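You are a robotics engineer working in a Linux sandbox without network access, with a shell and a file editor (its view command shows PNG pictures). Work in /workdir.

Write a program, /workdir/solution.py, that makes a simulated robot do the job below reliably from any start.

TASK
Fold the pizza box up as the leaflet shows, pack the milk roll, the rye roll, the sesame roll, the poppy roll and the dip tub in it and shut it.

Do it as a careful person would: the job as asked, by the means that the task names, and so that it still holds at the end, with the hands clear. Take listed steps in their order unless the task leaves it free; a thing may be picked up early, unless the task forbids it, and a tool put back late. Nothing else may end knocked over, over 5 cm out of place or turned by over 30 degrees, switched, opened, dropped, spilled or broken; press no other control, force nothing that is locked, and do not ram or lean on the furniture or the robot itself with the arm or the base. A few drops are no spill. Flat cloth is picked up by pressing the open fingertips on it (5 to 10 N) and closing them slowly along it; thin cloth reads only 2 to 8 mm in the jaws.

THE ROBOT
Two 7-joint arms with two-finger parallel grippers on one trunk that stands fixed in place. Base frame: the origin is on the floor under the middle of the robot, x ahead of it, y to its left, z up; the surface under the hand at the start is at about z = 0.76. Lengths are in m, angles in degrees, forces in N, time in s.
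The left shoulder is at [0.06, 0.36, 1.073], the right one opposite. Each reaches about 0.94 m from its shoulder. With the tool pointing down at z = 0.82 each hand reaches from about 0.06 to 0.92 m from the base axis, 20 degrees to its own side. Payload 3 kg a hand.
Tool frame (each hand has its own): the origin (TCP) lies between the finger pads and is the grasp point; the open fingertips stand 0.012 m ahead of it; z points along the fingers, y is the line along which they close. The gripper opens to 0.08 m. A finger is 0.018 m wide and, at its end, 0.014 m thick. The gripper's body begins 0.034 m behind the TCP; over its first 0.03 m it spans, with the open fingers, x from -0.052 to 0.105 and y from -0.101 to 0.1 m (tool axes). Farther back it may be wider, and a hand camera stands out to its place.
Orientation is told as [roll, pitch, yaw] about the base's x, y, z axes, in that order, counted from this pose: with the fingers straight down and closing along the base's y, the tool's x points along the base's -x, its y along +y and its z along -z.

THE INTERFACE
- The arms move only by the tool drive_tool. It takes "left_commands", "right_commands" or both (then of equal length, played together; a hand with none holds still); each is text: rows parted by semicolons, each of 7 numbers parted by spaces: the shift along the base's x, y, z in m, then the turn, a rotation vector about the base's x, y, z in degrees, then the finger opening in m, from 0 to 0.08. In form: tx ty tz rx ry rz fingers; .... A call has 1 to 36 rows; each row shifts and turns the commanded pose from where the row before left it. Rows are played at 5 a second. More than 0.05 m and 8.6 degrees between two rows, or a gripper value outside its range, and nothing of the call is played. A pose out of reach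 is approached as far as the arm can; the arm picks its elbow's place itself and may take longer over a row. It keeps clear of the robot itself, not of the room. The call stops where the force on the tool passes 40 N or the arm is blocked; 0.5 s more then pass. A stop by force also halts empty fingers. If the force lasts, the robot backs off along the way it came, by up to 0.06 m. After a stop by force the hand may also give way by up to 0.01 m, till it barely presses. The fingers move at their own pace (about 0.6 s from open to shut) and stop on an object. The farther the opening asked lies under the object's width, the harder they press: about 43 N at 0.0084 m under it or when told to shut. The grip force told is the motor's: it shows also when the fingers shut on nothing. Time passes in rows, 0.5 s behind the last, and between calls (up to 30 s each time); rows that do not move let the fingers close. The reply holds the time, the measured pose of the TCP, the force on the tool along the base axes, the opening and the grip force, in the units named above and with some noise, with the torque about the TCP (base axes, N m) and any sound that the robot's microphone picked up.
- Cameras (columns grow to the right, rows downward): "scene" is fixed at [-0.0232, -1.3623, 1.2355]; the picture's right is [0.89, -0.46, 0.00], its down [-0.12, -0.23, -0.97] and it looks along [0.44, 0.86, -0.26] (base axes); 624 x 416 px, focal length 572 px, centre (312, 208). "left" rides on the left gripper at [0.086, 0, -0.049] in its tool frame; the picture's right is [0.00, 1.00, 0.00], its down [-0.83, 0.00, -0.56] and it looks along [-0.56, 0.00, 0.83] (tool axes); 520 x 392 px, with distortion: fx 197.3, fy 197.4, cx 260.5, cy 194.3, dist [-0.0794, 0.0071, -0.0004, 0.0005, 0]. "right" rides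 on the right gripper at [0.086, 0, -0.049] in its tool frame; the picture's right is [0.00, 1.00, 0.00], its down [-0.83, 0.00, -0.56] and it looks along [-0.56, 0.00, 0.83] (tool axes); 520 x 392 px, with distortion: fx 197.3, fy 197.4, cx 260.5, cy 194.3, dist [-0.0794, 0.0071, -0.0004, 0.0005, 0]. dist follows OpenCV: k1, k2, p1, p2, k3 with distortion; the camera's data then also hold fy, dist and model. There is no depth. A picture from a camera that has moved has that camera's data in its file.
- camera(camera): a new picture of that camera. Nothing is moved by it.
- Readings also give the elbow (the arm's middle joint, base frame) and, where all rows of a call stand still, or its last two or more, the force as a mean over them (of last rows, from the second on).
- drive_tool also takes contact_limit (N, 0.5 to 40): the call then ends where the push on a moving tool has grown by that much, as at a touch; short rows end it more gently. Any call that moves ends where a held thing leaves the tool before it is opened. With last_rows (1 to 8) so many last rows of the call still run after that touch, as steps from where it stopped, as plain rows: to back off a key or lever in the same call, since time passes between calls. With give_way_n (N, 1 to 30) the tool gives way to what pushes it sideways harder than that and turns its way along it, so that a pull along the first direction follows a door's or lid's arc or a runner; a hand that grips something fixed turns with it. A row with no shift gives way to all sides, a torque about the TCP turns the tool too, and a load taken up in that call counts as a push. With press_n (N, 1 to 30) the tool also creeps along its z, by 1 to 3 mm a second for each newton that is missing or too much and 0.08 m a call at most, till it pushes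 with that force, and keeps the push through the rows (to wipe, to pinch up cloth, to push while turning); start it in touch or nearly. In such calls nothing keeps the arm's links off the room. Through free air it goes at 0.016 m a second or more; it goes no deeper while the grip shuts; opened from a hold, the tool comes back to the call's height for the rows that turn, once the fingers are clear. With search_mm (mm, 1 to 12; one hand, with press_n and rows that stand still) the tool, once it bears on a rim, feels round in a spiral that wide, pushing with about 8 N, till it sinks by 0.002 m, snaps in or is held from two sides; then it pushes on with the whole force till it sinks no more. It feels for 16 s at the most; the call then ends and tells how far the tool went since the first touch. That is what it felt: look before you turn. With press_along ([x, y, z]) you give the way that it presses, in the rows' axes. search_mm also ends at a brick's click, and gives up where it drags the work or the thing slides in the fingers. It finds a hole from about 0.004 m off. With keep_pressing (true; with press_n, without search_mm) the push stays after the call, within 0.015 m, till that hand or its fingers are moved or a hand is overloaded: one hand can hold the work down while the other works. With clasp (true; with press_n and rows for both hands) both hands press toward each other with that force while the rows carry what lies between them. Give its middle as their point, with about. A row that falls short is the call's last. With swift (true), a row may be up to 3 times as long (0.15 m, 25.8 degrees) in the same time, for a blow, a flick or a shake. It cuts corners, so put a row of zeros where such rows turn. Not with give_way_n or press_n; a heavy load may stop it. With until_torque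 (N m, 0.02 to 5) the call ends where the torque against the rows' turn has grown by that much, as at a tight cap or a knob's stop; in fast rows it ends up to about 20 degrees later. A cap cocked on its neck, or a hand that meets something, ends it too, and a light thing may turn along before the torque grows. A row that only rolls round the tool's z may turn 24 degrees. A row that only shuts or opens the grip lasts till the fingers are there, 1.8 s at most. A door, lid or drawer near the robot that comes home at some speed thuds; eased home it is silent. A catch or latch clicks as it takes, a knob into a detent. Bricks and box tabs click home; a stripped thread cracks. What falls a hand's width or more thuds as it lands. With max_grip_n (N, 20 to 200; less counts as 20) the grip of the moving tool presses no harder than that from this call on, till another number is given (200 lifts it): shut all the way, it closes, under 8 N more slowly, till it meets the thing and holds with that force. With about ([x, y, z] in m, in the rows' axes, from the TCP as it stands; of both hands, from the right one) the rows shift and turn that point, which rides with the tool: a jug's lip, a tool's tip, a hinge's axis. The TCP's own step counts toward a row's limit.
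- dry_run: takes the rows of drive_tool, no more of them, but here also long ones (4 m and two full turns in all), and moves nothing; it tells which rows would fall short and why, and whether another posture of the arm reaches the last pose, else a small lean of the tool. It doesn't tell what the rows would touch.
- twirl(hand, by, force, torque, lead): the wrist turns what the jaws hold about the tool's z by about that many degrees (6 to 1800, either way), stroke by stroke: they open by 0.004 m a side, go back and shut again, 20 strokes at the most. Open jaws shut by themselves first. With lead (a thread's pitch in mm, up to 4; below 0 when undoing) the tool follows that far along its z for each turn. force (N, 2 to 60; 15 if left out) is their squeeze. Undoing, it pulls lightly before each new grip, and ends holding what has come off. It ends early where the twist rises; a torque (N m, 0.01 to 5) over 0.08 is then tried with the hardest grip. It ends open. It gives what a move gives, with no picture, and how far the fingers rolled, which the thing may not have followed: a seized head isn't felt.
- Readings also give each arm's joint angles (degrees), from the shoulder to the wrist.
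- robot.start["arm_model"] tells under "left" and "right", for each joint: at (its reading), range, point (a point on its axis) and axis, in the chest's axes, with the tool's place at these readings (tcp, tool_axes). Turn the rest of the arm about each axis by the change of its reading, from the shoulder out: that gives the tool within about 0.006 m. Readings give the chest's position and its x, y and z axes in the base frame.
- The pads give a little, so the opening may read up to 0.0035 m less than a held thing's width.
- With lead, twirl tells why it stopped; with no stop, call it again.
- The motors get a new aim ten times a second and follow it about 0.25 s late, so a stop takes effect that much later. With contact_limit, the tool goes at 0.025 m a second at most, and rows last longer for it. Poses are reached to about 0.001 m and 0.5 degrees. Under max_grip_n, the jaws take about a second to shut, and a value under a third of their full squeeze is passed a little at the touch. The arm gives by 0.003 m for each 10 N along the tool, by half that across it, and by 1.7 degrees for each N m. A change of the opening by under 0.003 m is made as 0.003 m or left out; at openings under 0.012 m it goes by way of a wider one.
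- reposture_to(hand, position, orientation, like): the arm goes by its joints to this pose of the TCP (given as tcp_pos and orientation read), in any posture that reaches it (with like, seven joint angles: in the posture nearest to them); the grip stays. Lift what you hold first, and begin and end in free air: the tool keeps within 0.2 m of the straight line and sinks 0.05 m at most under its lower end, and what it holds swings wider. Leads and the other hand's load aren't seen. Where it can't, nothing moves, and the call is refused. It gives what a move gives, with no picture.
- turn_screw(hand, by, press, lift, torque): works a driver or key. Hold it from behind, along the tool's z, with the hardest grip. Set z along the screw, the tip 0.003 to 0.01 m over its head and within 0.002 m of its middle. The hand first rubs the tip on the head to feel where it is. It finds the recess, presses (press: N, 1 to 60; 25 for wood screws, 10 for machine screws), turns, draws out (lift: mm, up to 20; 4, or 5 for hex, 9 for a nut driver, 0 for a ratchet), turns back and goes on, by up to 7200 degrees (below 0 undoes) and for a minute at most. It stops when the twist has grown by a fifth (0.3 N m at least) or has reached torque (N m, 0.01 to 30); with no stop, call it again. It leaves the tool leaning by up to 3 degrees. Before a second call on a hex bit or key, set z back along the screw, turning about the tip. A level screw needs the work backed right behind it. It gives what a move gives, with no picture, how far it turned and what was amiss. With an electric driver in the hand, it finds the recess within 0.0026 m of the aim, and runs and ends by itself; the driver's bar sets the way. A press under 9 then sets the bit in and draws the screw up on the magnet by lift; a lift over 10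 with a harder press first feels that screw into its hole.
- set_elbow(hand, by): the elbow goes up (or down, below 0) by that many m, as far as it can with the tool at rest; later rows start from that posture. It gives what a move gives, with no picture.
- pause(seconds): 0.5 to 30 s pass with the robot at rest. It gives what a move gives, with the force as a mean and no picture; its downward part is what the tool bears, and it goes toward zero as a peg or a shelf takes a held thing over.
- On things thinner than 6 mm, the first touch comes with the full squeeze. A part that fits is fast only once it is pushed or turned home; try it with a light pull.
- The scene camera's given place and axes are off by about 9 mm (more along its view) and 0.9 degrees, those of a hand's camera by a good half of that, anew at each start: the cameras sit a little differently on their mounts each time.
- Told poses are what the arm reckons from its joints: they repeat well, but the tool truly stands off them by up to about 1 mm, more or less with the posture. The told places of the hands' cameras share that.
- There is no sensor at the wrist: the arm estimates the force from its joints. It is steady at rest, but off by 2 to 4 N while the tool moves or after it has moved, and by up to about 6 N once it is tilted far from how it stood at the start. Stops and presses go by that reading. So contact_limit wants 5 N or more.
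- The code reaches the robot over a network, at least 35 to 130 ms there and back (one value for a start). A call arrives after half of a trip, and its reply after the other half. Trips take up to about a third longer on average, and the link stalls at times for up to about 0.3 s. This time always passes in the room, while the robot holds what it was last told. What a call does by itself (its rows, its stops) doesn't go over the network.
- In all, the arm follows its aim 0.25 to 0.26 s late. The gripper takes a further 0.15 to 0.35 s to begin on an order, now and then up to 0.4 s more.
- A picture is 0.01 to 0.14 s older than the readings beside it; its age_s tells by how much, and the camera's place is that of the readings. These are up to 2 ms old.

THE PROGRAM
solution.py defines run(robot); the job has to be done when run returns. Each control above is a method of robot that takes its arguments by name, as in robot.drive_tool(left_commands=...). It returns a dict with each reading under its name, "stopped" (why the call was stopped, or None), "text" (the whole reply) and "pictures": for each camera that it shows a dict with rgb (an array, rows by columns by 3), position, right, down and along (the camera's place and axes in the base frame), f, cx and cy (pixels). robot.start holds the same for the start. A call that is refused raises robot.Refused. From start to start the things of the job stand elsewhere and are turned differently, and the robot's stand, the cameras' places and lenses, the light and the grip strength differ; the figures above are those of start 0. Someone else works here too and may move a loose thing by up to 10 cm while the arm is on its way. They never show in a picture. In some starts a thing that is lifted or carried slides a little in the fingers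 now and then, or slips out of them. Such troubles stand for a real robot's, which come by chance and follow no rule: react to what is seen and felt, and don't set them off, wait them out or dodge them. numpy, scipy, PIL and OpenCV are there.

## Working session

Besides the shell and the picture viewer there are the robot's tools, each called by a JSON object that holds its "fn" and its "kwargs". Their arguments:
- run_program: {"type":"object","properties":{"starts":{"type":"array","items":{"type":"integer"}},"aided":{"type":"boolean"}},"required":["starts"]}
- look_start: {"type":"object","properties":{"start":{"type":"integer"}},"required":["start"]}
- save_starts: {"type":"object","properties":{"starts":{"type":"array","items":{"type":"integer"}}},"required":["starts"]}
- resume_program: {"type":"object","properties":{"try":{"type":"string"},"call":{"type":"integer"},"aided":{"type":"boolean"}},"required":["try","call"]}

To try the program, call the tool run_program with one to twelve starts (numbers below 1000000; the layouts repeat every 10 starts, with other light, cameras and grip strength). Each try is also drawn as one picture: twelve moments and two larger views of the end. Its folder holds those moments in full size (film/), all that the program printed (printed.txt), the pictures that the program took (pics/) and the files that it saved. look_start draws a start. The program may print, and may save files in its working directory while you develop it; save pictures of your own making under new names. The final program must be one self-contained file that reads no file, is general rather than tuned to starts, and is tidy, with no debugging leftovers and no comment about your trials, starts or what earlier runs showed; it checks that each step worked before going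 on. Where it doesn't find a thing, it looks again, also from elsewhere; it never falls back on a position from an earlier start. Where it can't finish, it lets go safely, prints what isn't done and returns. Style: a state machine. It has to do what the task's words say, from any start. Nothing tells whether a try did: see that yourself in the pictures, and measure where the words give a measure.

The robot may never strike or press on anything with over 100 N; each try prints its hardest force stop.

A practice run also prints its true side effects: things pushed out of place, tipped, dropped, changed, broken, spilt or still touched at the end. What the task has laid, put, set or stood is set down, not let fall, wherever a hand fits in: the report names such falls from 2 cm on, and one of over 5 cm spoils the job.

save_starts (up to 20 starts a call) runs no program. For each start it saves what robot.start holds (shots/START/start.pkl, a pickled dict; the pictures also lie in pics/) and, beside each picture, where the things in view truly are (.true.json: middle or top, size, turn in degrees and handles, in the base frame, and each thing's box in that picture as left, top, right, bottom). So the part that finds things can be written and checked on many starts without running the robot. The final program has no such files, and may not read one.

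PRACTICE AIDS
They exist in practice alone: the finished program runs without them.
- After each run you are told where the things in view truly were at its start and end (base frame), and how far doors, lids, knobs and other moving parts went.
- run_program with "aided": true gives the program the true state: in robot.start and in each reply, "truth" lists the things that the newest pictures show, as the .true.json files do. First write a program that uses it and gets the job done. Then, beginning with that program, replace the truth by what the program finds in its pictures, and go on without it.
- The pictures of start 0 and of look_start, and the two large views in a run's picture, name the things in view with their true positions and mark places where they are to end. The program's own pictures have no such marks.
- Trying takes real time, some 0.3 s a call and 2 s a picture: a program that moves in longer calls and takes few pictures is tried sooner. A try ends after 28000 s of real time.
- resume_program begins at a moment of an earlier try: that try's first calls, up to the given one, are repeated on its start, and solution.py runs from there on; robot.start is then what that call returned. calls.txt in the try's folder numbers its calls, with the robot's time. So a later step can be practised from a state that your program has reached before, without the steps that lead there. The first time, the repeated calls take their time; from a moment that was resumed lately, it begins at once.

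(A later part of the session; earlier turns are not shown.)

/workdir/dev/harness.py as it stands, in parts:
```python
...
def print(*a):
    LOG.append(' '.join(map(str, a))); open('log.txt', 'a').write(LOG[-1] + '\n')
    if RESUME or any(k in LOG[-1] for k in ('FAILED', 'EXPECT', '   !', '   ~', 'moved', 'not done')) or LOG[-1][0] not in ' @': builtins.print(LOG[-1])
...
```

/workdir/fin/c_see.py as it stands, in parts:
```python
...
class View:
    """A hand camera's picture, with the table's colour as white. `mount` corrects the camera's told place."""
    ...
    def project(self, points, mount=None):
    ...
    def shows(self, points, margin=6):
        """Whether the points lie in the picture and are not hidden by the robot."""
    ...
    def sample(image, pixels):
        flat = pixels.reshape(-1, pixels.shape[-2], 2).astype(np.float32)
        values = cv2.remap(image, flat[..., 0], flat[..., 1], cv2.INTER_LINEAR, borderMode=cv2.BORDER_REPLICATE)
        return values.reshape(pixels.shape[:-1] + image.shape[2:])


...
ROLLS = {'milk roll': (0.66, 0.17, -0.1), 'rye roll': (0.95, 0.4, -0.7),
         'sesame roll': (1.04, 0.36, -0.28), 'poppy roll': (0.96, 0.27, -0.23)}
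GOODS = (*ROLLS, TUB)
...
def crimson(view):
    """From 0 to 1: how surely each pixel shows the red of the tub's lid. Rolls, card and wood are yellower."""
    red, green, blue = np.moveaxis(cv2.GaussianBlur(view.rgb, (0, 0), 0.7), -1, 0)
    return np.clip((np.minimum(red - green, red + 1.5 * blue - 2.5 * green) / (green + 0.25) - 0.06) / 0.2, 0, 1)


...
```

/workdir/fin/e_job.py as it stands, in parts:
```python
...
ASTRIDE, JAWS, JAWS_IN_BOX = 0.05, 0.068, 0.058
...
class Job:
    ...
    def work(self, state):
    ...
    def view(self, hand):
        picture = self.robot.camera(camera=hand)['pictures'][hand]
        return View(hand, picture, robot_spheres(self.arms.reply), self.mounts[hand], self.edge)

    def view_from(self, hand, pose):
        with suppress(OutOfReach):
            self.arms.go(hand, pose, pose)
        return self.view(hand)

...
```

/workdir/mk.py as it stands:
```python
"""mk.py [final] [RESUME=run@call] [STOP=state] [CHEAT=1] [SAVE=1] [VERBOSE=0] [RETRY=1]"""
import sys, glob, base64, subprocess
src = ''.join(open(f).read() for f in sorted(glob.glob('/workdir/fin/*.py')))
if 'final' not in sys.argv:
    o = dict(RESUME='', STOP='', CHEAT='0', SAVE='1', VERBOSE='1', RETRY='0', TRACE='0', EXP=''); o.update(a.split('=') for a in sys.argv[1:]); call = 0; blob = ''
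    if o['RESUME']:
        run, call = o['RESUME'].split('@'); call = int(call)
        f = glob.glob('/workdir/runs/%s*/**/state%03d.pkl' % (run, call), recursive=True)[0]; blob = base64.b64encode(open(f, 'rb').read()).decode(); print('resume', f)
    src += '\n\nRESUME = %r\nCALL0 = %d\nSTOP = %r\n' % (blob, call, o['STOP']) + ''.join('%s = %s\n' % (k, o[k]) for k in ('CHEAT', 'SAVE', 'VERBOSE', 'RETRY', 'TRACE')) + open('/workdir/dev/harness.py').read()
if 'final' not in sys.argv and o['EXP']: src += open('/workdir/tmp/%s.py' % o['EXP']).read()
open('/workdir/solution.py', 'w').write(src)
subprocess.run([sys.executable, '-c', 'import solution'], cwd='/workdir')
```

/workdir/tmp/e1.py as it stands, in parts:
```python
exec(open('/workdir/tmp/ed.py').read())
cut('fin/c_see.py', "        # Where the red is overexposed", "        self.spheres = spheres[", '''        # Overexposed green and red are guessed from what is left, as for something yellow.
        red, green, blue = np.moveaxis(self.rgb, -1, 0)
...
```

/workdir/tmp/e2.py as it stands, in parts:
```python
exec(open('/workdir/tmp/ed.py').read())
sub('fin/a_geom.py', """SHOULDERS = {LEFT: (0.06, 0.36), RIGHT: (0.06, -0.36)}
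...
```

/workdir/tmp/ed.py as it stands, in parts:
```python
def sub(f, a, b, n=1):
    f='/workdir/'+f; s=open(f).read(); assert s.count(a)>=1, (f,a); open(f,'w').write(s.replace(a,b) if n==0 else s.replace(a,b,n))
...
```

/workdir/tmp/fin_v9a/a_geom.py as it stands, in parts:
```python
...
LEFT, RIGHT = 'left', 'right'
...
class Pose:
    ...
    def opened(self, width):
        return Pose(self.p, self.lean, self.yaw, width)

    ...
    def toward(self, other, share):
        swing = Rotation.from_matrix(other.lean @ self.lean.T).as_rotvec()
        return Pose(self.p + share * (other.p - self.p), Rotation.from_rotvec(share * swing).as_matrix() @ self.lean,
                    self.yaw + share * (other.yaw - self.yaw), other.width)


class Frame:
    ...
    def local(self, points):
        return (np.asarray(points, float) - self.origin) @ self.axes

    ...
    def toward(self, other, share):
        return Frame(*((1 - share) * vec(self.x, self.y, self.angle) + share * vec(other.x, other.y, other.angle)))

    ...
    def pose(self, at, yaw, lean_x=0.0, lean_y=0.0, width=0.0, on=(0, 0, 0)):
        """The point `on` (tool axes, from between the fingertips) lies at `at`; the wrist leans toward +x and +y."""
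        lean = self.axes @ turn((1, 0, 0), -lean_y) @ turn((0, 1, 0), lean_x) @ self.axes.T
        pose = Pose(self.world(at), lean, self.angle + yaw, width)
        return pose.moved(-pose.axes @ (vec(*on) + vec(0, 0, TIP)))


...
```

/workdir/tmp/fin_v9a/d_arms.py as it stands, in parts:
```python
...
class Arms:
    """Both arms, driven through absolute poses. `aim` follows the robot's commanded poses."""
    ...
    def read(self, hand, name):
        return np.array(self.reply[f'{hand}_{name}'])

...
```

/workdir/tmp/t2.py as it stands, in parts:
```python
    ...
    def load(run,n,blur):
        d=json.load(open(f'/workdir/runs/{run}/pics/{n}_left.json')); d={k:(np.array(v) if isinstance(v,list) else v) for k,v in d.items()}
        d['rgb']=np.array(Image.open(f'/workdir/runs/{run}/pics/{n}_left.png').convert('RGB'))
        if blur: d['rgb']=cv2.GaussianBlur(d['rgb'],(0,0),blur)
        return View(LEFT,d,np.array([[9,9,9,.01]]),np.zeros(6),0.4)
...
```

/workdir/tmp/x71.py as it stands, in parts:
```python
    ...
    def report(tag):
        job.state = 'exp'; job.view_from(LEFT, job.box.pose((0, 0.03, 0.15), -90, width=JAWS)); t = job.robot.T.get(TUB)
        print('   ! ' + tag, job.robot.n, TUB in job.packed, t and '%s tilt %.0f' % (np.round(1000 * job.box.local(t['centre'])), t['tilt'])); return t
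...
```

```bash
cd /workdir && cat > tmp/t9.py <<'E'
import sys
exec(open('/workdir/tmp/t8.py').read().split("def one(")[0])
def one(fs):
    Gs=[pickle.load(open(f,'rb')) for f in fs]
    views=[S.View(*G['view'],G['edge']) for G in Gs]; ts=[G['true'][S.TUB] for G in Gs if S.TUB in G['true']]
    if not ts: return None
    t=ts[-1]; G=Gs[0]; res=[]
    for v in V:
        S.crimson=v
        low,high=(G['edge'],G['box']['y']-0.1),(G['edge']+S.GOODS_DEPTH,G['hand'][0][1]+0.3)
        points = np.stack(np.meshgrid(*(np.arange(a, b, S.PIXEL) for a, b in zip(low, high)), S.TABLE_Z + 0.02), -1)[:, :, 0]
        plans = [view.sample(v(view), view.project(points)) * view.shows(points) for view in views]
        red = sum(np.sqrt(cv2.GaussianBlur(plan, (0, 0), 0.02 / S.PIXEL).clip(0)) for plan in plans)
        d=np.linalg.norm(points[...,:2]-t['centre'][:2],axis=-1)
        res.append((red[d<0.035].max(),red[d>0.09].max()))
    return fs[-1][5:],t['tilt'],res
if __name__=='__main__':
    G=[]
    for d in sorted(glob.glob('runs/15[2-9]_*')):
        fs=sorted(glob.glob(d+'/goods*.pkl'),key=num); hs=[]
        for f in fs:
            g=pickle.load(open(f,'rb')); hs.append(g['state']=='find_tub' and abs(g['hand'][0][2]-0.972)<0.01)
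        i=0; mine=[]
        while i+6<=len(fs):
            if all(hs[i:i+6]): mine.append(fs[i:i+6]); i+=6
            else: i+=1
        G+=mine[:6]
    with M.Pool(2) as p: R=[r for r in p.map(one,G,1) if r]
    print(len(R))
    for r in sorted(R,key=lambda r:min(a-b for a,b in r[2]))[:16]: print(r[0],r[1],'  '.join('%.2f/%.2f'%x for x in r[2]))
E
time python tmp/t9.py "[make(1.5,0.06,0.2,0.7),make(1.5,0.04,0.15,0.4),make(1.5,0.05,0.15,0.5),make(1.2,0.07,0.15,0.5)]"
```

```text
67
154_start3067/goods672.pkl 180 0.12/0.01  0.23/0.03  0.18/0.02  0.22/0.07
154_start3067/goods726.pkl 180 0.12/0.01  0.23/0.02  0.18/0.02  0.22/0.05
154_start3067/goods699.pkl 180 0.13/0.01  0.25/0.05  0.20/0.02  0.24/0.06
154_start3023/goods680.pkl 180 0.41/0.05  0.67/0.25  0.59/0.09  0.68/0.40
152_start7342/goods469.pkl 180 0.34/0.03  0.52/0.04  0.46/0.03  0.47/0.03
152_start3090/goods803.pkl 180 0.41/0.03  0.54/0.17  0.50/0.11  0.49/0.16
152_start3015/goods775.pkl 180 0.41/0.07  0.60/0.09  0.54/0.09  0.47/0.08
152_start3090/goods841.pkl 180 0.41/0.03  0.55/0.14  0.51/0.09  0.50/0.16
154_start3067/goods599.pkl 180 0.37/0.03  0.54/0.07  0.48/0.04  0.47/0.06
152_start3015/goods479.pkl 169 0.44/0.04  0.64/0.06  0.58/0.06  0.59/0.06
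152_start7342/goods571.pkl 180 0.50/0.08  0.85/0.13  0.73/0.11  0.61/0.09
152_start3090/goods635.pkl 180 0.49/0.03  0.68/0.12  0.63/0.04  0.65/0.19
152_start7342/goods681.pkl 168 0.54/0.05  0.82/0.07  0.73/0.06  0.74/0.06
152_start3053/goods872.pkl 180 0.73/0.09  1.03/0.11  0.94/0.11  0.90/0.19
153_start3053/goods475.pkl 145 0.76/0.05  0.98/0.07  0.92/0.07  1.04/0.18
152_start3090/goods466.pkl 166 0.80/0.06  1.07/0.15  1.00/0.08  1.01/0.18
real	0m21.338s
user	0m30.342s
sys	0m8.416s
```

```bash
cd /workdir && python - <<'E'
exec(open('/workdir/tmp/ed.py').read())
sub('fin/c_see.py','cv2.GaussianBlur(view.rgb, (0, 0), 0.7), -1, 0)\n    return np.clip((np.minimum(red - green, red + 1.5 * blue - 2.5 * green) / (green + 0.25) - 0.06) / 0.2, 0, 1)','cv2.GaussianBlur(view.rgb, (0, 0), 0.4), -1, 0)\n    return np.clip((np.minimum(red - green, red + 1.5 * blue - 2.5 * green) / (green + 0.25) - 0.04) / 0.15, 0, 1)')
E
cp -r fin tmp/fin_v9c; cat tmp/x63.py; python mk.py final; cp solution.py tmp/solution_v9c.py; awk 'length>135{print FILENAME": "FNR": "length}' fin/*.py; wc -l solution.py; python -m pyflakes solution.py 2>&1 | head
```

```text
def exp(job):
    """Lets chosen goods go near the end of their carry, as a slip would; None: only the report, the good stays in the hand."""
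    arms, real, done = job.arms, Arms.go, set()
    SHORT = {'dip tub': 0.045}
    def go(self, hand, *poses, **pace):
        if job.state == 'stow' and pace.get('step') == 0.025 and job.good in SHORT and job.good not in done:
            done.add(job.good); a, b = poses
            if SHORT[job.good]:
                near = a.toward(b, 1 - SHORT[job.good] / np.linalg.norm(b.p - a.p))
                real(self, hand, a, near, near, *[near.opened(0.07)] * 4, *[near] * 4, b, **pace)
            else: real(self, hand, *poses, **pace)
            self.slips += 1; print('   injected slip', job.good)
        else: real(self, hand, *poses, **pace)
    Arms.go = go
    job.work(job.stow)
1819 solution.py
python3.13: No module named pyflakes
```

```bash
cd /workdir && cat > tmp/x72.py <<'E'


def exp(job):
    """Lets two rolls go near the end of their carry, as a slip would, with or without a report."""
    arms, real, done = job.arms, Arms.go, {}
    def go(self, hand, *poses, **pace):
        if job.state == 'stow' and pace.get('step') == 0.025 and len(poses) == 2 and poses[0] is not poses[1] and not done:
            done['rng'] = np.random.default_rng(int(1e5 * job.box.x) + int(1e5 * job.edge)); done['todo'] = set(done['rng'].choice(list(ROLLS), 2, replace=False))
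        if job.state == 'stow' and pace.get('step') == 0.025 and len(poses) == 2 and poses[0] is not poses[1] and job.good in done['todo']:
            rng = done['rng']; done['todo'].remove(job.good); a, b = poses
            ya, yb = job.box.local(a.p)[1], job.box.local(b.p)[1]
            y = rng.uniform(0.055, 0.105) if rng.random() < 0.7 else rng.uniform(yb, 0.06)
            near = a.toward(b, (ya - y) / (ya - yb)); told = rng.random() < 0.6
            real(self, hand, a, near, near, *[near.opened(0.07)] * 4, *[near] * 4, b, **pace)
            self.slips += told; print('   ! injected', job.robot.n, job.good, np.round(1000 * job.box.local(near.p)[:2]), told)
        else: real(self, hand, *poses, **pace)
    Arms.go = go
    job.work(job.survey)
    job.state = 'exp'; job.view_from(LEFT, job.box.pose((0, 0.0, 0.16), -90, width=JAWS))
    print('   ! end', job.robot.n, len(job.packed), ' '.join('%s %s/%.0f' % (k[:4], np.round(1000 * job.box.local(t['centre'])).astype(int), t['tilt']) for k, t in job.robot.T.items() if k in GOODS))
    globals()['STOP'] = ''
    if len(job.packed) == 5: job.work(job.raise_lid)
E
python mk.py STOP=raise_lid RETRY=1 VERBOSE=0 EXP=x72
```

```text
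(no output)
```

{"fn": "run_program", "kwargs": {"starts": [3040,3041,3042,3043,3044,3045,3046,3047,3048,3049], "aided": true}}

```text
start 3040: the program ran to its end; ended at 789 s after 412 calls; force stops 6, the hardest at 45 N; side effects: knot roll was dropped, not set down; picture: runs/155_start3040/film.png
truly, at the start (base frame, m): pizza box middle [0.604, -0.254, 0.761], turned -178.0 degrees; milk roll middle [0.475, 0.113, 0.782], turned -80.0 degrees; pizza box inside top [0.604, -0.256, 0.763], turned -178.0 degrees; rye roll middle [0.489, 0.03, 0.781], turned -55.0 degrees; sesame roll middle [0.56, 0.127, 0.781], turned -30.0 degrees; poppy roll middle [0.574, 0.044, 0.781], turned -5.0 degrees; dip tub middle [0.669, 0.04, 0.773], turned -88.0 degrees; bread board middle [0.525, 0.078, 0.764], turned -80.0 degrees; pizza box right side middle [0.486, -0.258, 0.761], turned to 0.0 degrees (shut 90.0, open 0.0); pizza box right front ear middle [0.482, -0.136, 0.761], turned to -0.0 degrees (shut 90.0, open 0.0); pizza box front wall middle [0.6, -0.131, 0.761], turned to -0.0 degrees (shut 90.0, open 0.0); pizza box right back ear middle [0.49, -0.381, 0.761], turned to 0.0 degrees (shut 90.0, open 0.0); pizza box wall top middle [0.599, -0.101, 0.761], turned to -0.0 degrees (shut 90.0, open 0.0); pizza box inner wall middle [0.598, -0.072, 0.761], turned to -0.0 degrees (shut 90.0, open 0.0); pizza box back wall middle [0.608, -0.378, 0.761], turned to -0.0 degrees (shut 90.0, open 0.0); pizza box leaflet middle [0.829, 0.158, 0.893], turned -79.0 degrees
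truly, at the end (base frame, m): pizza box middle [0.514, -0.148, 0.761], turned -179.0 degrees; milk roll middle [0.483, -0.032, 0.784], turned 4.0 degrees; pizza box inside top [0.514, -0.15, 0.763], turned -179.0 degrees; rye roll middle [0.489, 0.03, 0.781], turned -55.0 degrees; sesame roll middle [0.56, 0.127, 0.781], turned -30.0 degrees; poppy roll middle [0.574, 0.044, 0.781], turned -5.0 degrees; dip tub middle [0.669, 0.04, 0.773], turned -88.0 degrees; pizza box lid flap middle [0.518, -0.471, 0.87], turned to 49.3 degrees (shut 90.0, open 0.0); pizza box wall top middle [0.513, -0.055, 0.814], turned to 93.6 degrees (shut 90.0, open 0.0); pizza box lid middle [0.517, -0.379, 0.816], turned to -2.1 degrees (shut 90.0, open 0.0); pizza box right lid wing middle [0.431, -0.375, 0.837], turned to 91.9 degrees (shut 90.0, open 0.0); pizza box left lid wing middle [0.603, -0.373, 0.837], turned to 91.7 degrees (shut 90.0, open 0.0); pizza box inner wall middle [0.513, -0.058, 0.788], turned to 85.6 degrees (shut 90.0, open 0.0); pizza box left side middle [0.606, -0.147, 0.788], turned to 90.2 degrees (shut 90.0, open 0.0); pizza box right side middle [0.423, -0.149, 0.788], turned to 89.8 degrees (shut 90.0, open 0.0); pizza box front wall middle [0.513, -0.051, 0.788], turned to 89.5 degrees (shut 90.0, open 0.0)
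truly, parts that move: pizza box right side turns from 90 (shut) to 0 (open) degrees: 0 at the start, 0 to 155.1 on the way, 89.8 at the end; pizza box right front ear turns from 90 (shut) to 0 (open) degrees: -0 at the start, -52 to 162.2 on the way, 89.6 at the end; pizza box front wall turns from 90 (shut) to 0 (open) degrees: -0 at the start, -0.2 to 90.5 on the way, 89.5 at the end; pizza box right back ear turns from 90 (shut) to 0 (open) degrees: 0 at the start, -58.9 to 162.5 on the way, 88.5 at the end; pizza box wall top turns from 90 (shut) to 0 (open) degrees: -0 at the start, -0 to 97.2 on the way, 93.6 at the end; pizza box inner wall turns from 90 (shut) to 0 (open) degrees: -0 at the start, -0 to 109.9 on the way, 85.6 at the end; pizza box back wall turns from 90 (shut) to 0 (open) degrees: -0 at the start, -1.8 to 24.9 on the way, 23.1 at the end; pizza box left side turns from 90 (shut) to 0 (open) degrees: 0 at the start, -0.1 to 156.5 on the way, 90.2 at the end
   ! injected 317 milk roll [-45.  95.] False
   moved milk roll [ 26. 145.] -0.005 hand z 0.125
   ! 330 grasp stopped in row 2 (left hand): the force on the tool passed its limit at 40 N (the readings
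grasp: stopped in row 2 (left hand): the force on the tool passed its limit at 40 N (the readings are from after the stop)
   ! 351 grasp stopped in row 4 (left hand): the force on the tool passed its limit at 45 N (the readings
grasp: stopped in row 4 (left hand): the force on the tool passed its limit at 45 N (the readings are from after the stop)
   ! 370 grasp stopped in row 2 (left hand): the force on the tool passed its limit at 40 N (the readings
grasp: stopped in row 2 (left hand): the force on the tool passed its limit at 40 N (the readings are from after the stop)
   ! 384 grasp stopped in row 4 (left hand): the force on the tool passed its limit at 44 N (the readings
grasp: stopped in row 4 (left hand): the force on the tool passed its limit at 44 N (the readings are from after the stop)
   ! 396 grasp stopped in row 2 (left hand): the force on the tool passed its limit at 40 N (the readings
grasp: stopped in row 2 (left hand): the force on the tool passed its limit at 40 N (the readings are from after the stop)
   ! 408 grasp stopped in row 2 (left hand): the force on the tool passed its limit at 40 N (the readings
grasp: stopped in row 2 (left hand): the force on the tool passed its limit at 40 N (the readings are from after the stop)
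Not done: packing the milk roll, packing the rye roll, packing the sesame roll, packing the poppy roll, packing the dip tub, shutting the box
   ! end 412 0 milk [-30 115  24]/67 rye  [-23 177  21]/0 sesa [ 49 273  21]/0 popp [ 62 190  21]/0 dip  [157 185  13]/0

start 3041: the program ran to its end; ended at 926 s after 510 calls; force stops 0; side effects: knot roll was dropped, not set down; picture: runs/155_start3041/film.png
truly, at the start (base frame, m): pizza box middle [0.627, -0.153, 0.761], turned 165.0 degrees; milk roll middle [0.487, 0.222, 0.782], turned -90.0 degrees; pizza box inside top [0.627, -0.155, 0.763], turned 165.0 degrees; rye roll middle [0.487, 0.138, 0.781], turned -65.0 degrees; sesame roll middle [0.573, 0.222, 0.781], turned -40.0 degrees; poppy roll middle [0.573, 0.138, 0.781], turned -15.0 degrees; dip tub middle [0.671, 0.11, 0.773], turned -81.0 degrees; bread board middle [0.53, 0.18, 0.764], turned -90.0 degrees; pizza box leaflet middle [0.83, 0.26, 0.893], turned -75.0 degrees; pizza box back wall middle [0.596, -0.273, 0.761], turned to -0.0 degrees (shut 90.0, open 0.0); pizza box left back ear middle [0.711, -0.302, 0.761], turned to 0.0 degrees (shut 90.0, open 0.0); pizza box right back ear middle [0.482, -0.242, 0.761], turned to 0.0 degrees (shut 90.0, open 0.0); pizza box lid middle [0.567, -0.387, 0.761], turned to 0.0 degrees (shut 90.0, open 0.0); pizza box left side middle [0.741, -0.183, 0.761], turned to 0.0 degrees (shut 90.0, open 0.0); pizza box right side middle [0.513, -0.124, 0.761], turned to 0.0 degrees (shut 90.0, open 0.0); pizza box left lid wing middle [0.67, -0.417, 0.761], turned to 0.0 degrees (shut 90.0, open 0.0)
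truly, at the end (base frame, m): pizza box wall top middle [0.516, -0.009, 0.815], turned to 88.4 degrees (shut 90.0, open 0.0); pizza box lid middle [0.515, -0.11, 0.811], turned to 94.3 degrees (shut 90.0, open 0.0); pizza box inner wall middle [0.516, -0.013, 0.789], turned to 91.4 degrees (shut 90.0, open 0.0); pizza box lid flap middle [0.516, -0.017, 0.786], turned to 84.9 degrees (shut 90.0, open 0.0); pizza box front wall middle [0.516, -0.006, 0.788], turned to 89.5 degrees (shut 90.0, open 0.0); pizza box right lid wing middle [0.429, -0.107, 0.79], turned to 90.9 degrees (shut 90.0, open 0.0); pizza box right side middle [0.424, -0.102, 0.788], turned to 89.6 degrees (shut 90.0, open 0.0); pizza box left lid wing middle [0.602, -0.107, 0.79], turned to 91.7 degrees (shut 90.0, open 0.0); pizza box left side middle [0.607, -0.103, 0.788], turned to 90.0 degrees (shut 90.0, open 0.0); pizza box back wall middle [0.515, -0.2, 0.788], turned to 87.7 degrees (shut 90.0, open 0.0); bread board middle [0.53, 0.18, 0.764], turned -90.0 degrees
truly, parts that move: pizza box back wall turns from 90 (shut) to 0 (open) degrees: -0 at the start, -0.1 to 90.5 on the way, 87.7 at the end; pizza box left back ear turns from 90 (shut) to 0 (open) degrees: 0 at the start, -55.2 to 163.4 on the way, 89.5 at the end; pizza box right back ear turns from 90 (shut) to 0 (open) degrees: 0 at the start, -60.1 to 162 on the way, 89.6 at the end; pizza box lid turns from 90 (shut) to 0 (open) degrees: 0 at the start, -1.9 to 94.3 on the way, 94.3 at the end; pizza box left side turns from 90 (shut) to 0 (open) degrees: 0 at the start, -0.1 to 156.5 on the way, 90 at the end; pizza box right side turns from 90 (shut) to 0 (open) degrees: 0 at the start, 0 to 155.4 on the way, 89.6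 at the end; pizza box left lid wing turns from 90 (shut) to 0 (open) degrees: 0 at the start, 0 to 172 on the way, 91.7 at the end; pizza box right lid wing turns from 90 (shut) to 0 (open) degrees: 0 at the start, 0 to 172 on the way, 90.9 at the end
   ! injected 356 rye roll [ 6. 79.] True
   ! stayed behind 358 rye roll
   ! injected 413 sesame roll [56. 82.] True
   ! stayed behind 415 sesame roll
   ! end 481 5 milk [-53 -30  17]/0 rye  [ 30 -56  16]/170 sesa [56 36 16]/170 popp [ 1 -2 16]/0 dip  [-26  49  16]/0

start 3042: the program ran to its end; ended at 1024 s after 577 calls; force stops 0; side effects: knot roll broken; picture: runs/155_start3042/film.png
truly, at the start (base frame, m): pizza box middle [0.549, -0.22, 0.761], turned -157.0 degrees; milk roll middle [0.437, 0.172, 0.782], turned -90.0 degrees; pizza box inside top [0.55, -0.221, 0.763], turned -157.0 degrees; rye roll middle [0.437, 0.088, 0.781], turned -65.0 degrees; sesame roll middle [0.523, 0.172, 0.781], turned -40.0 degrees; poppy roll middle [0.523, 0.088, 0.781], turned -15.0 degrees; dip tub middle [0.62, 0.086, 0.773], turned -82.0 degrees; pizza box leaflet middle [0.78, 0.21, 0.893], turned -75.0 degrees; pizza box left side middle [0.658, -0.173, 0.761], turned to 0.0 degrees (shut 90.0, open 0.0); pizza box left back ear middle [0.706, -0.286, 0.761], turned to 0.0 degrees (shut 90.0, open 0.0); pizza box back wall middle [0.598, -0.333, 0.761], turned to -0.0 degrees (shut 90.0, open 0.0); pizza box left front ear middle [0.609, -0.061, 0.761], turned to -0.0 degrees (shut 90.0, open 0.0); pizza box left lid wing middle [0.745, -0.402, 0.761], turned to 0.0 degrees (shut 90.0, open 0.0); pizza box front wall middle [0.501, -0.107, 0.761], turned to -0.0 degrees (shut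 90.0, open 0.0); pizza box lid middle [0.644, -0.442, 0.761], turned to 0.0 degrees (shut 90.0, open 0.0); pizza box right side middle [0.441, -0.266, 0.761], turned to 0.0 degrees (shut 90.0, open 0.0)
truly, at the end (base frame, m): pizza box wall top middle [0.505, -0.011, 0.815], turned to 88.7 degrees (shut 90.0, open 0.0); pizza box lid middle [0.505, -0.112, 0.814], turned to 92.8 degrees (shut 90.0, open 0.0); pizza box lid flap middle [0.505, -0.02, 0.791], turned to 87.0 degrees (shut 90.0, open 0.0); pizza box inner wall middle [0.505, -0.015, 0.789], turned to 90.5 degrees (shut 90.0, open 0.0); pizza box front wall middle [0.505, -0.008, 0.788], turned to 89.5 degrees (shut 90.0, open 0.0); pizza box right lid wing middle [0.419, -0.109, 0.793], turned to 91.4 degrees (shut 90.0, open 0.0); pizza box left lid wing middle [0.592, -0.108, 0.793], turned to 91.6 degrees (shut 90.0, open 0.0); pizza box right side middle [0.414, -0.105, 0.788], turned to 89.9 degrees (shut 90.0, open 0.0); pizza box left side middle [0.597, -0.104, 0.788], turned to 89.9 degrees (shut 90.0, open 0.0); pizza box back wall middle [0.506, -0.202, 0.788], turned to 87.6 degrees (shut 90.0, open 0.0); bread board middle [0.48, 0.13, 0.764], turned -90.0 degrees; pizza box leaflet middle [0.78, 0.21, 0.893], turned -75.0 degrees
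truly, parts that move: pizza box left side turns from 90 (shut) to 0 (open) degrees: 0 at the start, -0.1 to 156.6 on the way, 89.9 at the end; pizza box left back ear turns from 90 (shut) to 0 (open) degrees: 0 at the start, -55.4 to 162.3 on the way, 89.5 at the end; pizza box back wall turns from 90 (shut) to 0 (open) degrees: -0 at the start, -0.8 to 90.5 on the way, 87.6 at the end; pizza box left front ear turns from 90 (shut) to 0 (open) degrees: -0 at the start, -64.2 to 162.8 on the way, 89.6 at the end; pizza box left lid wing turns from 90 (shut) to 0 (open) degrees: 0 at the start, -0.1 to 172 on the way, 91.6 at the end; pizza box front wall turns from 90 (shut) to 0 (open) degrees: -0 at the start, -0.4 to 90.5 on the way, 89.5 at the end; pizza box lid turns from 90 (shut) to 0 (open) degrees: 0 at the start, -2 to 92.8 on the way, 92.8 at the end; pizza box right side turns from 90 (shut) to 0 (open) degrees: 0 at the start, 0 to 155.3 on the way, 89.9 at the end
   ! injected 327 milk roll [-57.  88.] True
   ! stayed behind 329 milk roll
   ! injected 477 poppy roll [10. 85.] False
   moved poppy roll [ 1. 44.] -0.006 hand z 0.125
   ! 518 stow stopped in row 5 (left hand): the held thing left the tool; the commanded pose is now the 
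   ! stayed behind 521 dip tub
   ! end 548 5 milk [-54 -32  16]/170 rye  [ 28 -58  16]/0 sesa [57 26 16]/0 popp [ 0 -3 13]/171 dip  [-25  50  16]/0

start 3043: the program ran to its end; ended at 974 s after 537 calls; force stops 0; side effects: knot roll was dropped, not set down; picture: runs/155_start3043/film.png
truly, at the start (base frame, m): pizza box middle [0.608, -0.288, 0.761], turned -171.0 degrees; milk roll middle [0.47, 0.145, 0.782], turned -77.0 degrees; pizza box inside top [0.608, -0.29, 0.763], turned -171.0 degrees; rye roll middle [0.488, 0.063, 0.781], turned -52.0 degrees; sesame roll middle [0.554, 0.164, 0.781], turned -27.0 degrees; poppy roll middle [0.572, 0.082, 0.781], turned -2.0 degrees; dip tub middle [0.671, 0.062, 0.773], turned -99.0 degrees; pizza box leaflet middle [0.83, 0.16, 0.893], turned -75.0 degrees; pizza box right side middle [0.491, -0.307, 0.761], turned to 0.0 degrees (shut 90.0, open 0.0); bread board middle [0.521, 0.114, 0.764], turned -77.0 degrees; pizza box right front ear middle [0.472, -0.186, 0.761], turned to -0.0 degrees (shut 90.0, open 0.0); pizza box front wall middle [0.588, -0.166, 0.761], turned to -0.0 degrees (shut 90.0, open 0.0); pizza box wall top middle [0.583, -0.137, 0.761], turned to -0.0 degrees (shut 90.0, open 0.0); pizza box right back ear middle [0.511, -0.428, 0.761], turned to 0.0 degrees (shut 90.0, open 0.0); pizza box inner wall middle [0.579, -0.108, 0.761], turned to -0.0 degrees (shut 90.0, open 0.0); pizza box back wall middle [0.628, -0.41, 0.761], turned to -0.0 degrees (shut 90.0, open 0.0)
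truly, at the end (base frame, m): pizza box wall top middle [0.517, -0.019, 0.815], turned to 88.0 degrees (shut 90.0, open 0.0); pizza box lid middle [0.517, -0.12, 0.814], turned to 92.7 degrees (shut 90.0, open 0.0); pizza box lid flap middle [0.517, -0.028, 0.791], turned to 87.1 degrees (shut 90.0, open 0.0); pizza box inner wall middle [0.517, -0.023, 0.789], turned to 91.2 degrees (shut 90.0, open 0.0); pizza box front wall middle [0.517, -0.016, 0.788], turned to 89.5 degrees (shut 90.0, open 0.0); pizza box right lid wing middle [0.431, -0.117, 0.793], turned to 91.7 degrees (shut 90.0, open 0.0); pizza box right side middle [0.426, -0.113, 0.788], turned to 89.9 degrees (shut 90.0, open 0.0); pizza box left lid wing middle [0.604, -0.116, 0.793], turned to 91.5 degrees (shut 90.0, open 0.0); pizza box left side middle [0.609, -0.112, 0.788], turned to 89.7 degrees (shut 90.0, open 0.0); pizza box back wall middle [0.518, -0.211, 0.788], turned to 87.6 degrees (shut 90.0, open 0.0); bread board middle [0.521, 0.114, 0.764], turned -77.0 degrees; pizza box leaflet middle [0.83, 0.16, 0.893], turned -75.0 degrees
truly, parts that move: pizza box right side turns from 90 (shut) to 0 (open) degrees: 0 at the start, 0 to 155.2 on the way, 89.9 at the end; pizza box right front ear turns from 90 (shut) to 0 (open) degrees: -0 at the start, -52.4 to 162.3 on the way, 89.6 at the end; pizza box front wall turns from 90 (shut) to 0 (open) degrees: -0 at the start, -0.1 to 90.5 on the way, 89.5 at the end; pizza box wall top turns from 90 (shut) to 0 (open) degrees: -0 at the start, -0.1 to 97.2 on the way, 88 at the end; pizza box right back ear turns from 90 (shut) to 0 (open) degrees: 0 at the start, -59.6 to 162.6 on the way, 89.5 at the end; pizza box inner wall turns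 from 90 (shut) to 0 (open) degrees: -0 at the start, -0.1 to 109.3 on the way, 91.2 at the end; pizza box back wall turns from 90 (shut) to 0 (open) degrees: -0 at the start, -1.4 to 90.5 on the way, 87.6 at the end; pizza box left side turns from 90 (shut) to 0 (open) degrees: 0 at the start, -0.1 to 156.1 on the way, 89.7 at the end
   ! injected 392 sesame roll [52. 95.] True
   moved sesame roll [ -2. 111.] -0.005 hand z 0.125
   ! injected 476 poppy roll [21. 64.] True
   ! stayed behind 478 poppy roll
   ! end 508 5 milk [-52 -31  17]/0 rye  [ 33 -63  16]/0 sesa [56 25 16]/170 popp [15 62 16]/0 dip  [-6  3 16]/0

start 3044: the program ran to its end; ended at 967 s after 534 calls; force stops 0; side effects: none; picture: runs/155_start3044/film.png
truly, at the start (base frame, m): pizza box middle [0.563, -0.32, 0.761], turned -164.0 degrees; milk roll middle [0.487, 0.072, 0.782], turned -90.0 degrees; pizza box inside top [0.564, -0.322, 0.763], turned -164.0 degrees; rye roll middle [0.487, -0.012, 0.781], turned -65.0 degrees; sesame roll middle [0.573, 0.072, 0.781], turned -40.0 degrees; poppy roll middle [0.573, -0.012, 0.781], turned -15.0 degrees; dip tub middle [0.666, -0.012, 0.773], turned -77.0 degrees; pizza box right side middle [0.449, -0.352, 0.761], turned to 0.0 degrees (shut 90.0, open 0.0); pizza box right back ear middle [0.482, -0.47, 0.761], turned to 0.0 degrees (shut 90.0, open 0.0); pizza box right front ear middle [0.417, -0.234, 0.761], turned to -0.0 degrees (shut 90.0, open 0.0); pizza box back wall middle [0.596, -0.439, 0.761], turned to -0.0 degrees (shut 90.0, open 0.0); pizza box front wall middle [0.53, -0.201, 0.761], turned to -0.0 degrees (shut 90.0, open 0.0); pizza box wall top middle [0.522, -0.173, 0.761], turned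 to -0.0 degrees (shut 90.0, open 0.0); bread board middle [0.53, 0.03, 0.764], turned -90.0 degrees; pizza box inner wall middle [0.514, -0.144, 0.761], turned to 0.0 degrees (shut 90.0, open 0.0); pizza box right lid wing middle [0.525, -0.585, 0.761], turned to 0.0 degrees (shut 90.0, open 0.0)
truly, at the end (base frame, m): pizza box wall top middle [0.517, -0.094, 0.815], turned to 87.4 degrees (shut 90.0, open 0.0); pizza box lid middle [0.516, -0.195, 0.813], turned to 93.0 degrees (shut 90.0, open 0.0); pizza box lid flap middle [0.517, -0.102, 0.79], turned to 86.8 degrees (shut 90.0, open 0.0); pizza box inner wall middle [0.517, -0.098, 0.789], turned to 91.9 degrees (shut 90.0, open 0.0); pizza box front wall middle [0.517, -0.091, 0.788], turned to 89.5 degrees (shut 90.0, open 0.0); pizza box right lid wing middle [0.429, -0.19, 0.793], turned to 91.3 degrees (shut 90.0, open 0.0); pizza box right side middle [0.424, -0.187, 0.788], turned to 89.9 degrees (shut 90.0, open 0.0); pizza box left side middle [0.607, -0.188, 0.788], turned to 90.1 degrees (shut 90.0, open 0.0); pizza box back wall middle [0.515, -0.285, 0.788], turned to 87.7 degrees (shut 90.0, open 0.0); bread board middle [0.53, 0.03, 0.764], turned -90.0 degrees; pizza box leaflet middle [0.83, 0.11, 0.893], turned -75.0 degrees
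truly, parts that move: pizza box right side turns from 90 (shut) to 0 (open) degrees: 0 at the start, 0 to 155.3 on the way, 89.9 at the end; pizza box right back ear turns from 90 (shut) to 0 (open) degrees: 0 at the start, -59.6 to 165.1 on the way, 89.5 at the end; pizza box right front ear turns from 90 (shut) to 0 (open) degrees: -0 at the start, -52.2 to 162.1 on the way, 89.6 at the end; pizza box back wall turns from 90 (shut) to 0 (open) degrees: -0 at the start, -0.1 to 90.5 on the way, 87.7 at the end; pizza box front wall turns from 90 (shut) to 0 (open) degrees: -0 at the start, -0.1 to 90.5 on the way, 89.5 at the end; pizza box wall top turns from 90 (shut) to 0 (open) degrees: -0 at the start, -0 to 97.2 on the way, 87.4 at the end; pizza box inner wall turns from 90 (shut) to 0 (open) degrees: 0 at the start, 0 to 116.4 on the way, 91.9 at the end; pizza box right lid wing turns from 90 (shut) to 0 (open) degrees: 0 at the start, 0 to 172 on the way, 91.3 at the end
   ! injected 349 rye roll [ 1. 64.] True
   ! stayed behind 351 rye roll
   ! injected 413 sesame roll [ 56. 102.] True
   moved sesame roll [  4. 113.] 0.002 hand z 0.125
   ! end 505 5 milk [-55 -31  17]/0 rye  [ 28 -56  16]/0 sesa [53 27 16]/166 popp [-1 -2 16]/0 dip  [-26  49  16]/0

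start 3045: the program ran to its end; ended at 889 s after 483 calls; force stops 0; side effects: knot roll was dropped, not set down; knot roll was dropped, not set down; picture: runs/155_start3045/film.png
truly, at the start (base frame, m): pizza box middle [0.717, -0.247, 0.761], turned -176.0 degrees; milk roll middle [0.582, 0.175, 0.782], turned -87.0 degrees; pizza box inside top [0.717, -0.248, 0.763], turned -176.0 degrees; rye roll middle [0.587, 0.092, 0.781], turned -62.0 degrees; sesame roll middle [0.668, 0.18, 0.781], turned -37.0 degrees; poppy roll middle [0.672, 0.096, 0.781], turned -12.0 degrees; dip tub middle [0.775, 0.09, 0.773], turned -90.0 degrees; pizza box right side middle [0.599, -0.256, 0.761], turned to 0.0 degrees (shut 90.0, open 0.0); pizza box right back ear middle [0.608, -0.378, 0.761], turned to 0.0 degrees (shut 90.0, open 0.0); pizza box right front ear middle [0.59, -0.133, 0.761], turned to -0.0 degrees (shut 90.0, open 0.0); pizza box back wall middle [0.726, -0.37, 0.761], turned to -0.0 degrees (shut 90.0, open 0.0); bread board middle [0.627, 0.136, 0.764], turned -87.0 degrees; pizza box right lid wing middle [0.627, -0.499, 0.761], turned to 0.0 degrees (shut 90.0, open 0.0); pizza box front wall middle [0.707, -0.124, 0.761], turned to -0.0 degrees (shut 90.0, open 0.0); pizza box leaflet middle [0.93, 0.21, 0.893], turned -75.0 degrees; pizza box wall top middle [0.705, -0.094, 0.761], turned to -0.0 degrees (shut 90.0, open 0.0)
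truly, at the end (base frame, m): pizza box wall top middle [0.616, -0.009, 0.815], turned to 88.6 degrees (shut 90.0, open 0.0); pizza box lid middle [0.616, -0.109, 0.814], turned to 92.8 degrees (shut 90.0, open 0.0); pizza box lid flap middle [0.616, -0.017, 0.791], turned to 86.9 degrees (shut 90.0, open 0.0); pizza box inner wall middle [0.616, -0.013, 0.789], turned to 90.6 degrees (shut 90.0, open 0.0); pizza box front wall middle [0.616, -0.005, 0.788], turned to 89.5 degrees (shut 90.0, open 0.0); pizza box right lid wing middle [0.528, -0.106, 0.793], turned to 88.1 degrees (shut 90.0, open 0.0); pizza box right side middle [0.524, -0.102, 0.788], turned to 90.0 degrees (shut 90.0, open 0.0); pizza box left lid wing middle [0.702, -0.107, 0.793], turned to 91.3 degrees (shut 90.0, open 0.0); pizza box left side middle [0.707, -0.103, 0.788], turned to 90.1 degrees (shut 90.0, open 0.0); pizza box back wall middle [0.615, -0.2, 0.788], turned to 87.6 degrees (shut 90.0, open 0.0); bread board middle [0.627, 0.136, 0.764], turned -87.0 degrees; pizza box leaflet middle [0.93, 0.21, 0.893], turned -75.0 degrees
truly, parts that move: pizza box right side turns from 90 (shut) to 0 (open) degrees: 0 at the start, 0 to 155.3 on the way, 90 at the end; pizza box right back ear turns from 90 (shut) to 0 (open) degrees: 0 at the start, -60 to 162.9 on the way, 89.5 at the end; pizza box right front ear turns from 90 (shut) to 0 (open) degrees: -0 at the start, -52.3 to 161.5 on the way, 89.6 at the end; pizza box back wall turns from 90 (shut) to 0 (open) degrees: -0 at the start, -0.1 to 90.5 on the way, 87.6 at the end; pizza box right lid wing turns from 90 (shut) to 0 (open) degrees: 0 at the start, 0 to 172 on the way, 88.1 at the end; pizza box front wall turns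 from 90 (shut) to 0 (open) degrees: -0 at the start, -0.3 to 90.5 on the way, 89.5 at the end; pizza box wall top turns from 90 (shut) to 0 (open) degrees: -0 at the start, -0 to 97.1 on the way, 88.6 at the end; pizza box lid turns from 90 (shut) to 0 (open) degrees: 0 at the start, -2.1 to 92.8 on the way, 92.8 at the end
   ! injected 322 milk roll [-46.  67.] False
   moved milk roll [-8. 94.] 0.003 hand z 0.125
   ! injected 350 rye roll [-47.  22.] True
   ! stayed behind 352 rye roll
   ! end 454 5 milk [-63  63  17]/0 rye  [-50  16  16]/0 sesa [ 28 -57  16]/0 popp [56 28 16]/0 dip  [-1 -2 16]/0

start 3046: the program ran to its end; ended at 996 s after 540 calls; force stops 0; side effects: none; picture: runs/155_start3046/film.png
truly, at the start (base frame, m): pizza box middle [0.552, -0.187, 0.761], turned 150.0 degrees; milk roll middle [0.435, 0.242, 0.782], turned -88.0 degrees; pizza box inside top [0.551, -0.189, 0.763], turned 150.0 degrees; rye roll middle [0.439, 0.158, 0.781], turned -63.0 degrees; sesame roll middle [0.521, 0.246, 0.781], turned -38.0 degrees; poppy roll middle [0.525, 0.162, 0.781], turned -13.0 degrees; dip tub middle [0.625, 0.14, 0.773], turned -90.0 degrees; pizza box leaflet middle [0.78, 0.26, 0.893], turned -75.0 degrees; bread board middle [0.48, 0.202, 0.764], turned -88.0 degrees; pizza box left side middle [0.655, -0.246, 0.761], turned to 0.0 degrees (shut 90.0, open 0.0); pizza box left front ear middle [0.715, -0.139, 0.761], turned to -0.0 degrees (shut 90.0, open 0.0); pizza box left back ear middle [0.595, -0.352, 0.761], turned to 0.0 degrees (shut 90.0, open 0.0); pizza box front wall middle [0.613, -0.08, 0.761], turned to -0.0 degrees (shut 90.0, open 0.0); pizza box wall top middle [0.628, -0.054, 0.761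], turned to -0.0 degrees (shut 90.0, open 0.0); pizza box back wall middle [0.491, -0.295, 0.761], turned to -0.0 degrees (shut 90.0, open 0.0); pizza box inner wall middle [0.642, -0.028, 0.761], turned to -0.0 degrees (shut 90.0, open 0.0)
truly, at the end (base frame, m): pizza box wall top middle [0.507, -0.011, 0.815], turned to 88.6 degrees (shut 90.0, open 0.0); pizza box lid middle [0.507, -0.112, 0.814], turned to 92.8 degrees (shut 90.0, open 0.0); pizza box lid flap middle [0.507, -0.02, 0.791], turned to 86.9 degrees (shut 90.0, open 0.0); pizza box inner wall middle [0.507, -0.015, 0.789], turned to 90.6 degrees (shut 90.0, open 0.0); pizza box front wall middle [0.507, -0.008, 0.788], turned to 89.5 degrees (shut 90.0, open 0.0); pizza box right lid wing middle [0.42, -0.109, 0.793], turned to 92.1 degrees (shut 90.0, open 0.0); pizza box left lid wing middle [0.593, -0.109, 0.793], turned to 91.6 degrees (shut 90.0, open 0.0); pizza box right side middle [0.415, -0.105, 0.788], turned to 89.6 degrees (shut 90.0, open 0.0); pizza box left side middle [0.598, -0.105, 0.788], turned to 90.0 degrees (shut 90.0, open 0.0); pizza box back wall middle [0.507, -0.203, 0.788], turned to 87.6 degrees (shut 90.0, open 0.0); bread board middle [0.48, 0.202, 0.764], turned -88.0 degrees; pizza box leaflet middle [0.78, 0.26, 0.893], turned -75.0 degrees
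truly, parts that move: pizza box left side turns from 90 (shut) to 0 (open) degrees: 0 at the start, -0.1 to 156.5 on the way, 90 at the end; pizza box left front ear turns from 90 (shut) to 0 (open) degrees: -0 at the start, -64 to 163.3 on the way, 89.6 at the end; pizza box left back ear turns from 90 (shut) to 0 (open) degrees: 0 at the start, -54.8 to 161.8 on the way, 89.5 at the end; pizza box front wall turns from 90 (shut) to 0 (open) degrees: -0 at the start, -0.1 to 90.5 on the way, 89.5 at the end; pizza box wall top turns from 90 (shut) to 0 (open) degrees: -0 at the start, -0 to 97.9 on the way, 88.6 at the end; pizza box back wall turns from 90 (shut) to 0 (open) degrees: -0 at the start, -1.4 to 90.5 on the way, 87.6 at the end; pizza box inner wall turns from 90 (shut) to 0 (open) degrees: -0 at the start, -0 to 108.6 on the way, 90.6 at the end; pizza box right front ear turns from 90 (shut) to 0 (open) degrees: -0 at the start, -52.4 to 162.8 on the way, 89.6 at the end
   ! 337 stow stopped in row 1 (left hand): the held thing left the tool; the commanded pose is now the 
   ! injected 362 rye roll [10.  6.] True
   ! stayed behind 364 rye roll
   moved sesame roll [-22. -20.] 0.008 hand z 0.05
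   ! injected 467 poppy roll [ 6. 66.] False
   moved poppy roll [-10.  65.] -0.001 hand z 0.125
   ! end 511 5 milk [-54 -30  17]/0 rye  [ 26 -56  16]/0 sesa [56 29 16]/0 popp [ 1 -3 16]/0 dip  [-27  49  16]/0

start 3047: the program ran to its end; ended at 995 s after 517 calls; force stops 0; side effects: knot roll was dropped, not set down; picture: runs/155_start3047/film.png
truly, at the start (base frame, m): pizza box middle [0.586, -0.151, 0.761], turned -171.0 degrees; milk roll middle [0.487, 0.222, 0.782], turned -90.0 degrees; pizza box inside top [0.587, -0.153, 0.763], turned -171.0 degrees; rye roll middle [0.487, 0.138, 0.781], turned -65.0 degrees; sesame roll middle [0.573, 0.222, 0.781], turned -40.0 degrees; poppy roll middle [0.573, 0.138, 0.781], turned -15.0 degrees; dip tub middle [0.667, 0.129, 0.773], turned -85.0 degrees; pizza box back wall middle [0.606, -0.273, 0.761], turned to -0.0 degrees (shut 90.0, open 0.0); pizza box left back ear middle [0.723, -0.253, 0.761], turned to 0.0 degrees (shut 90.0, open 0.0); pizza box left side middle [0.703, -0.132, 0.761], turned to 0.0 degrees (shut 90.0, open 0.0); pizza box lid middle [0.626, -0.389, 0.761], turned to 0.0 degrees (shut 90.0, open 0.0); pizza box left lid wing middle [0.733, -0.375, 0.761], turned to 0.0 degrees (shut 90.0, open 0.0); pizza box right back ear middle [0.49, -0.291, 0.761], turned to 0.0 degrees (shut 90.0, open 0.0); bread board middle [0.53, 0.18, 0.764], turned -90.0 degrees; pizza box right side middle [0.47, -0.17, 0.761], turned to 0.0 degrees (shut 90.0, open 0.0); pizza box front wall middle [0.566, -0.029, 0.761], turned to -0.0 degrees (shut 90.0, open 0.0)
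truly, at the end (base frame, m): pizza box wall top middle [0.522, -0.006, 0.815], turned to 87.2 degrees (shut 90.0, open 0.0); pizza box lid middle [0.518, -0.107, 0.814], turned to 92.8 degrees (shut 90.0, open 0.0); pizza box lid flap middle [0.521, -0.014, 0.791], turned to 86.9 degrees (shut 90.0, open 0.0); pizza box inner wall middle [0.522, -0.01, 0.789], turned to 92.0 degrees (shut 90.0, open 0.0); pizza box front wall middle [0.522, -0.003, 0.788], turned to 89.5 degrees (shut 90.0, open 0.0); pizza box right lid wing middle [0.432, -0.1, 0.793], turned to 92.3 degrees (shut 90.0, open 0.0); pizza box right side middle [0.427, -0.096, 0.788], turned to 89.5 degrees (shut 90.0, open 0.0); pizza box left side middle [0.61, -0.103, 0.788], turned to 90.1 degrees (shut 90.0, open 0.0); pizza box back wall middle [0.515, -0.197, 0.788], turned to 87.6 degrees (shut 90.0, open 0.0); bread board middle [0.53, 0.18, 0.764], turned -90.0 degrees; pizza box leaflet middle [0.819, 0.258, 0.893], turned -80.0 degrees
truly, parts that move: pizza box back wall turns from 90 (shut) to 0 (open) degrees: -0 at the start, -0.1 to 90.5 on the way, 87.6 at the end; pizza box left back ear turns from 90 (shut) to 0 (open) degrees: 0 at the start, -55.3 to 162.6 on the way, 89.5 at the end; pizza box left side turns from 90 (shut) to 0 (open) degrees: 0 at the start, -0.1 to 156.5 on the way, 90.1 at the end; pizza box lid turns from 90 (shut) to 0 (open) degrees: 0 at the start, -2.1 to 92.8 on the way, 92.8 at the end; pizza box left lid wing turns from 90 (shut) to 0 (open) degrees: 0 at the start, -0.1 to 171.4 on the way, 92 at the end; pizza box right back ear turns from 90 (shut) to 0 (open) degrees: 0 at the start, -58.7 to 162.3 on the way, 89.5 at the end; pizza box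 right side turns from 90 (shut) to 0 (open) degrees: 0 at the start, 0 to 155 on the way, 89.5 at the end; pizza box front wall turns from 90 (shut) to 0 (open) degrees: -0 at the start, -0.3 to 90.5 on the way, 89.5 at the end
   ! 394 stow stopped in row 1 (left hand): the held thing left the tool; the commanded pose is now the 
   ! injected 398 sesame roll [55. 81.] False
   ! injected 434 poppy roll [17. 67.] False
   moved poppy roll [ 3. 68.] 0.0 hand z 0.125
   ! end 477 5 milk [-54 -30  17]/0 rye  [ 27 -56  16]/0 sesa [59 24 16]/170 popp [-1 -1 16]/0 dip  [-25  50  16]/0
   ! refused 482 raise_lid reposture_to right it found no way there; nothing moved [[-9.9, 29.1, 58.3, 110.4, -29.7, 57.0, -27.9], [-98.7, 42.9, 102.0, 140.9, -49.3, 61.4, -53.3]]
raise_lid: it found no way there; nothing moved

start 3048: the program ran to its end; ended at 902 s after 479 calls; force stops 0; side effects: knot roll was dropped, not set down; picture: runs/155_start3048/film.png
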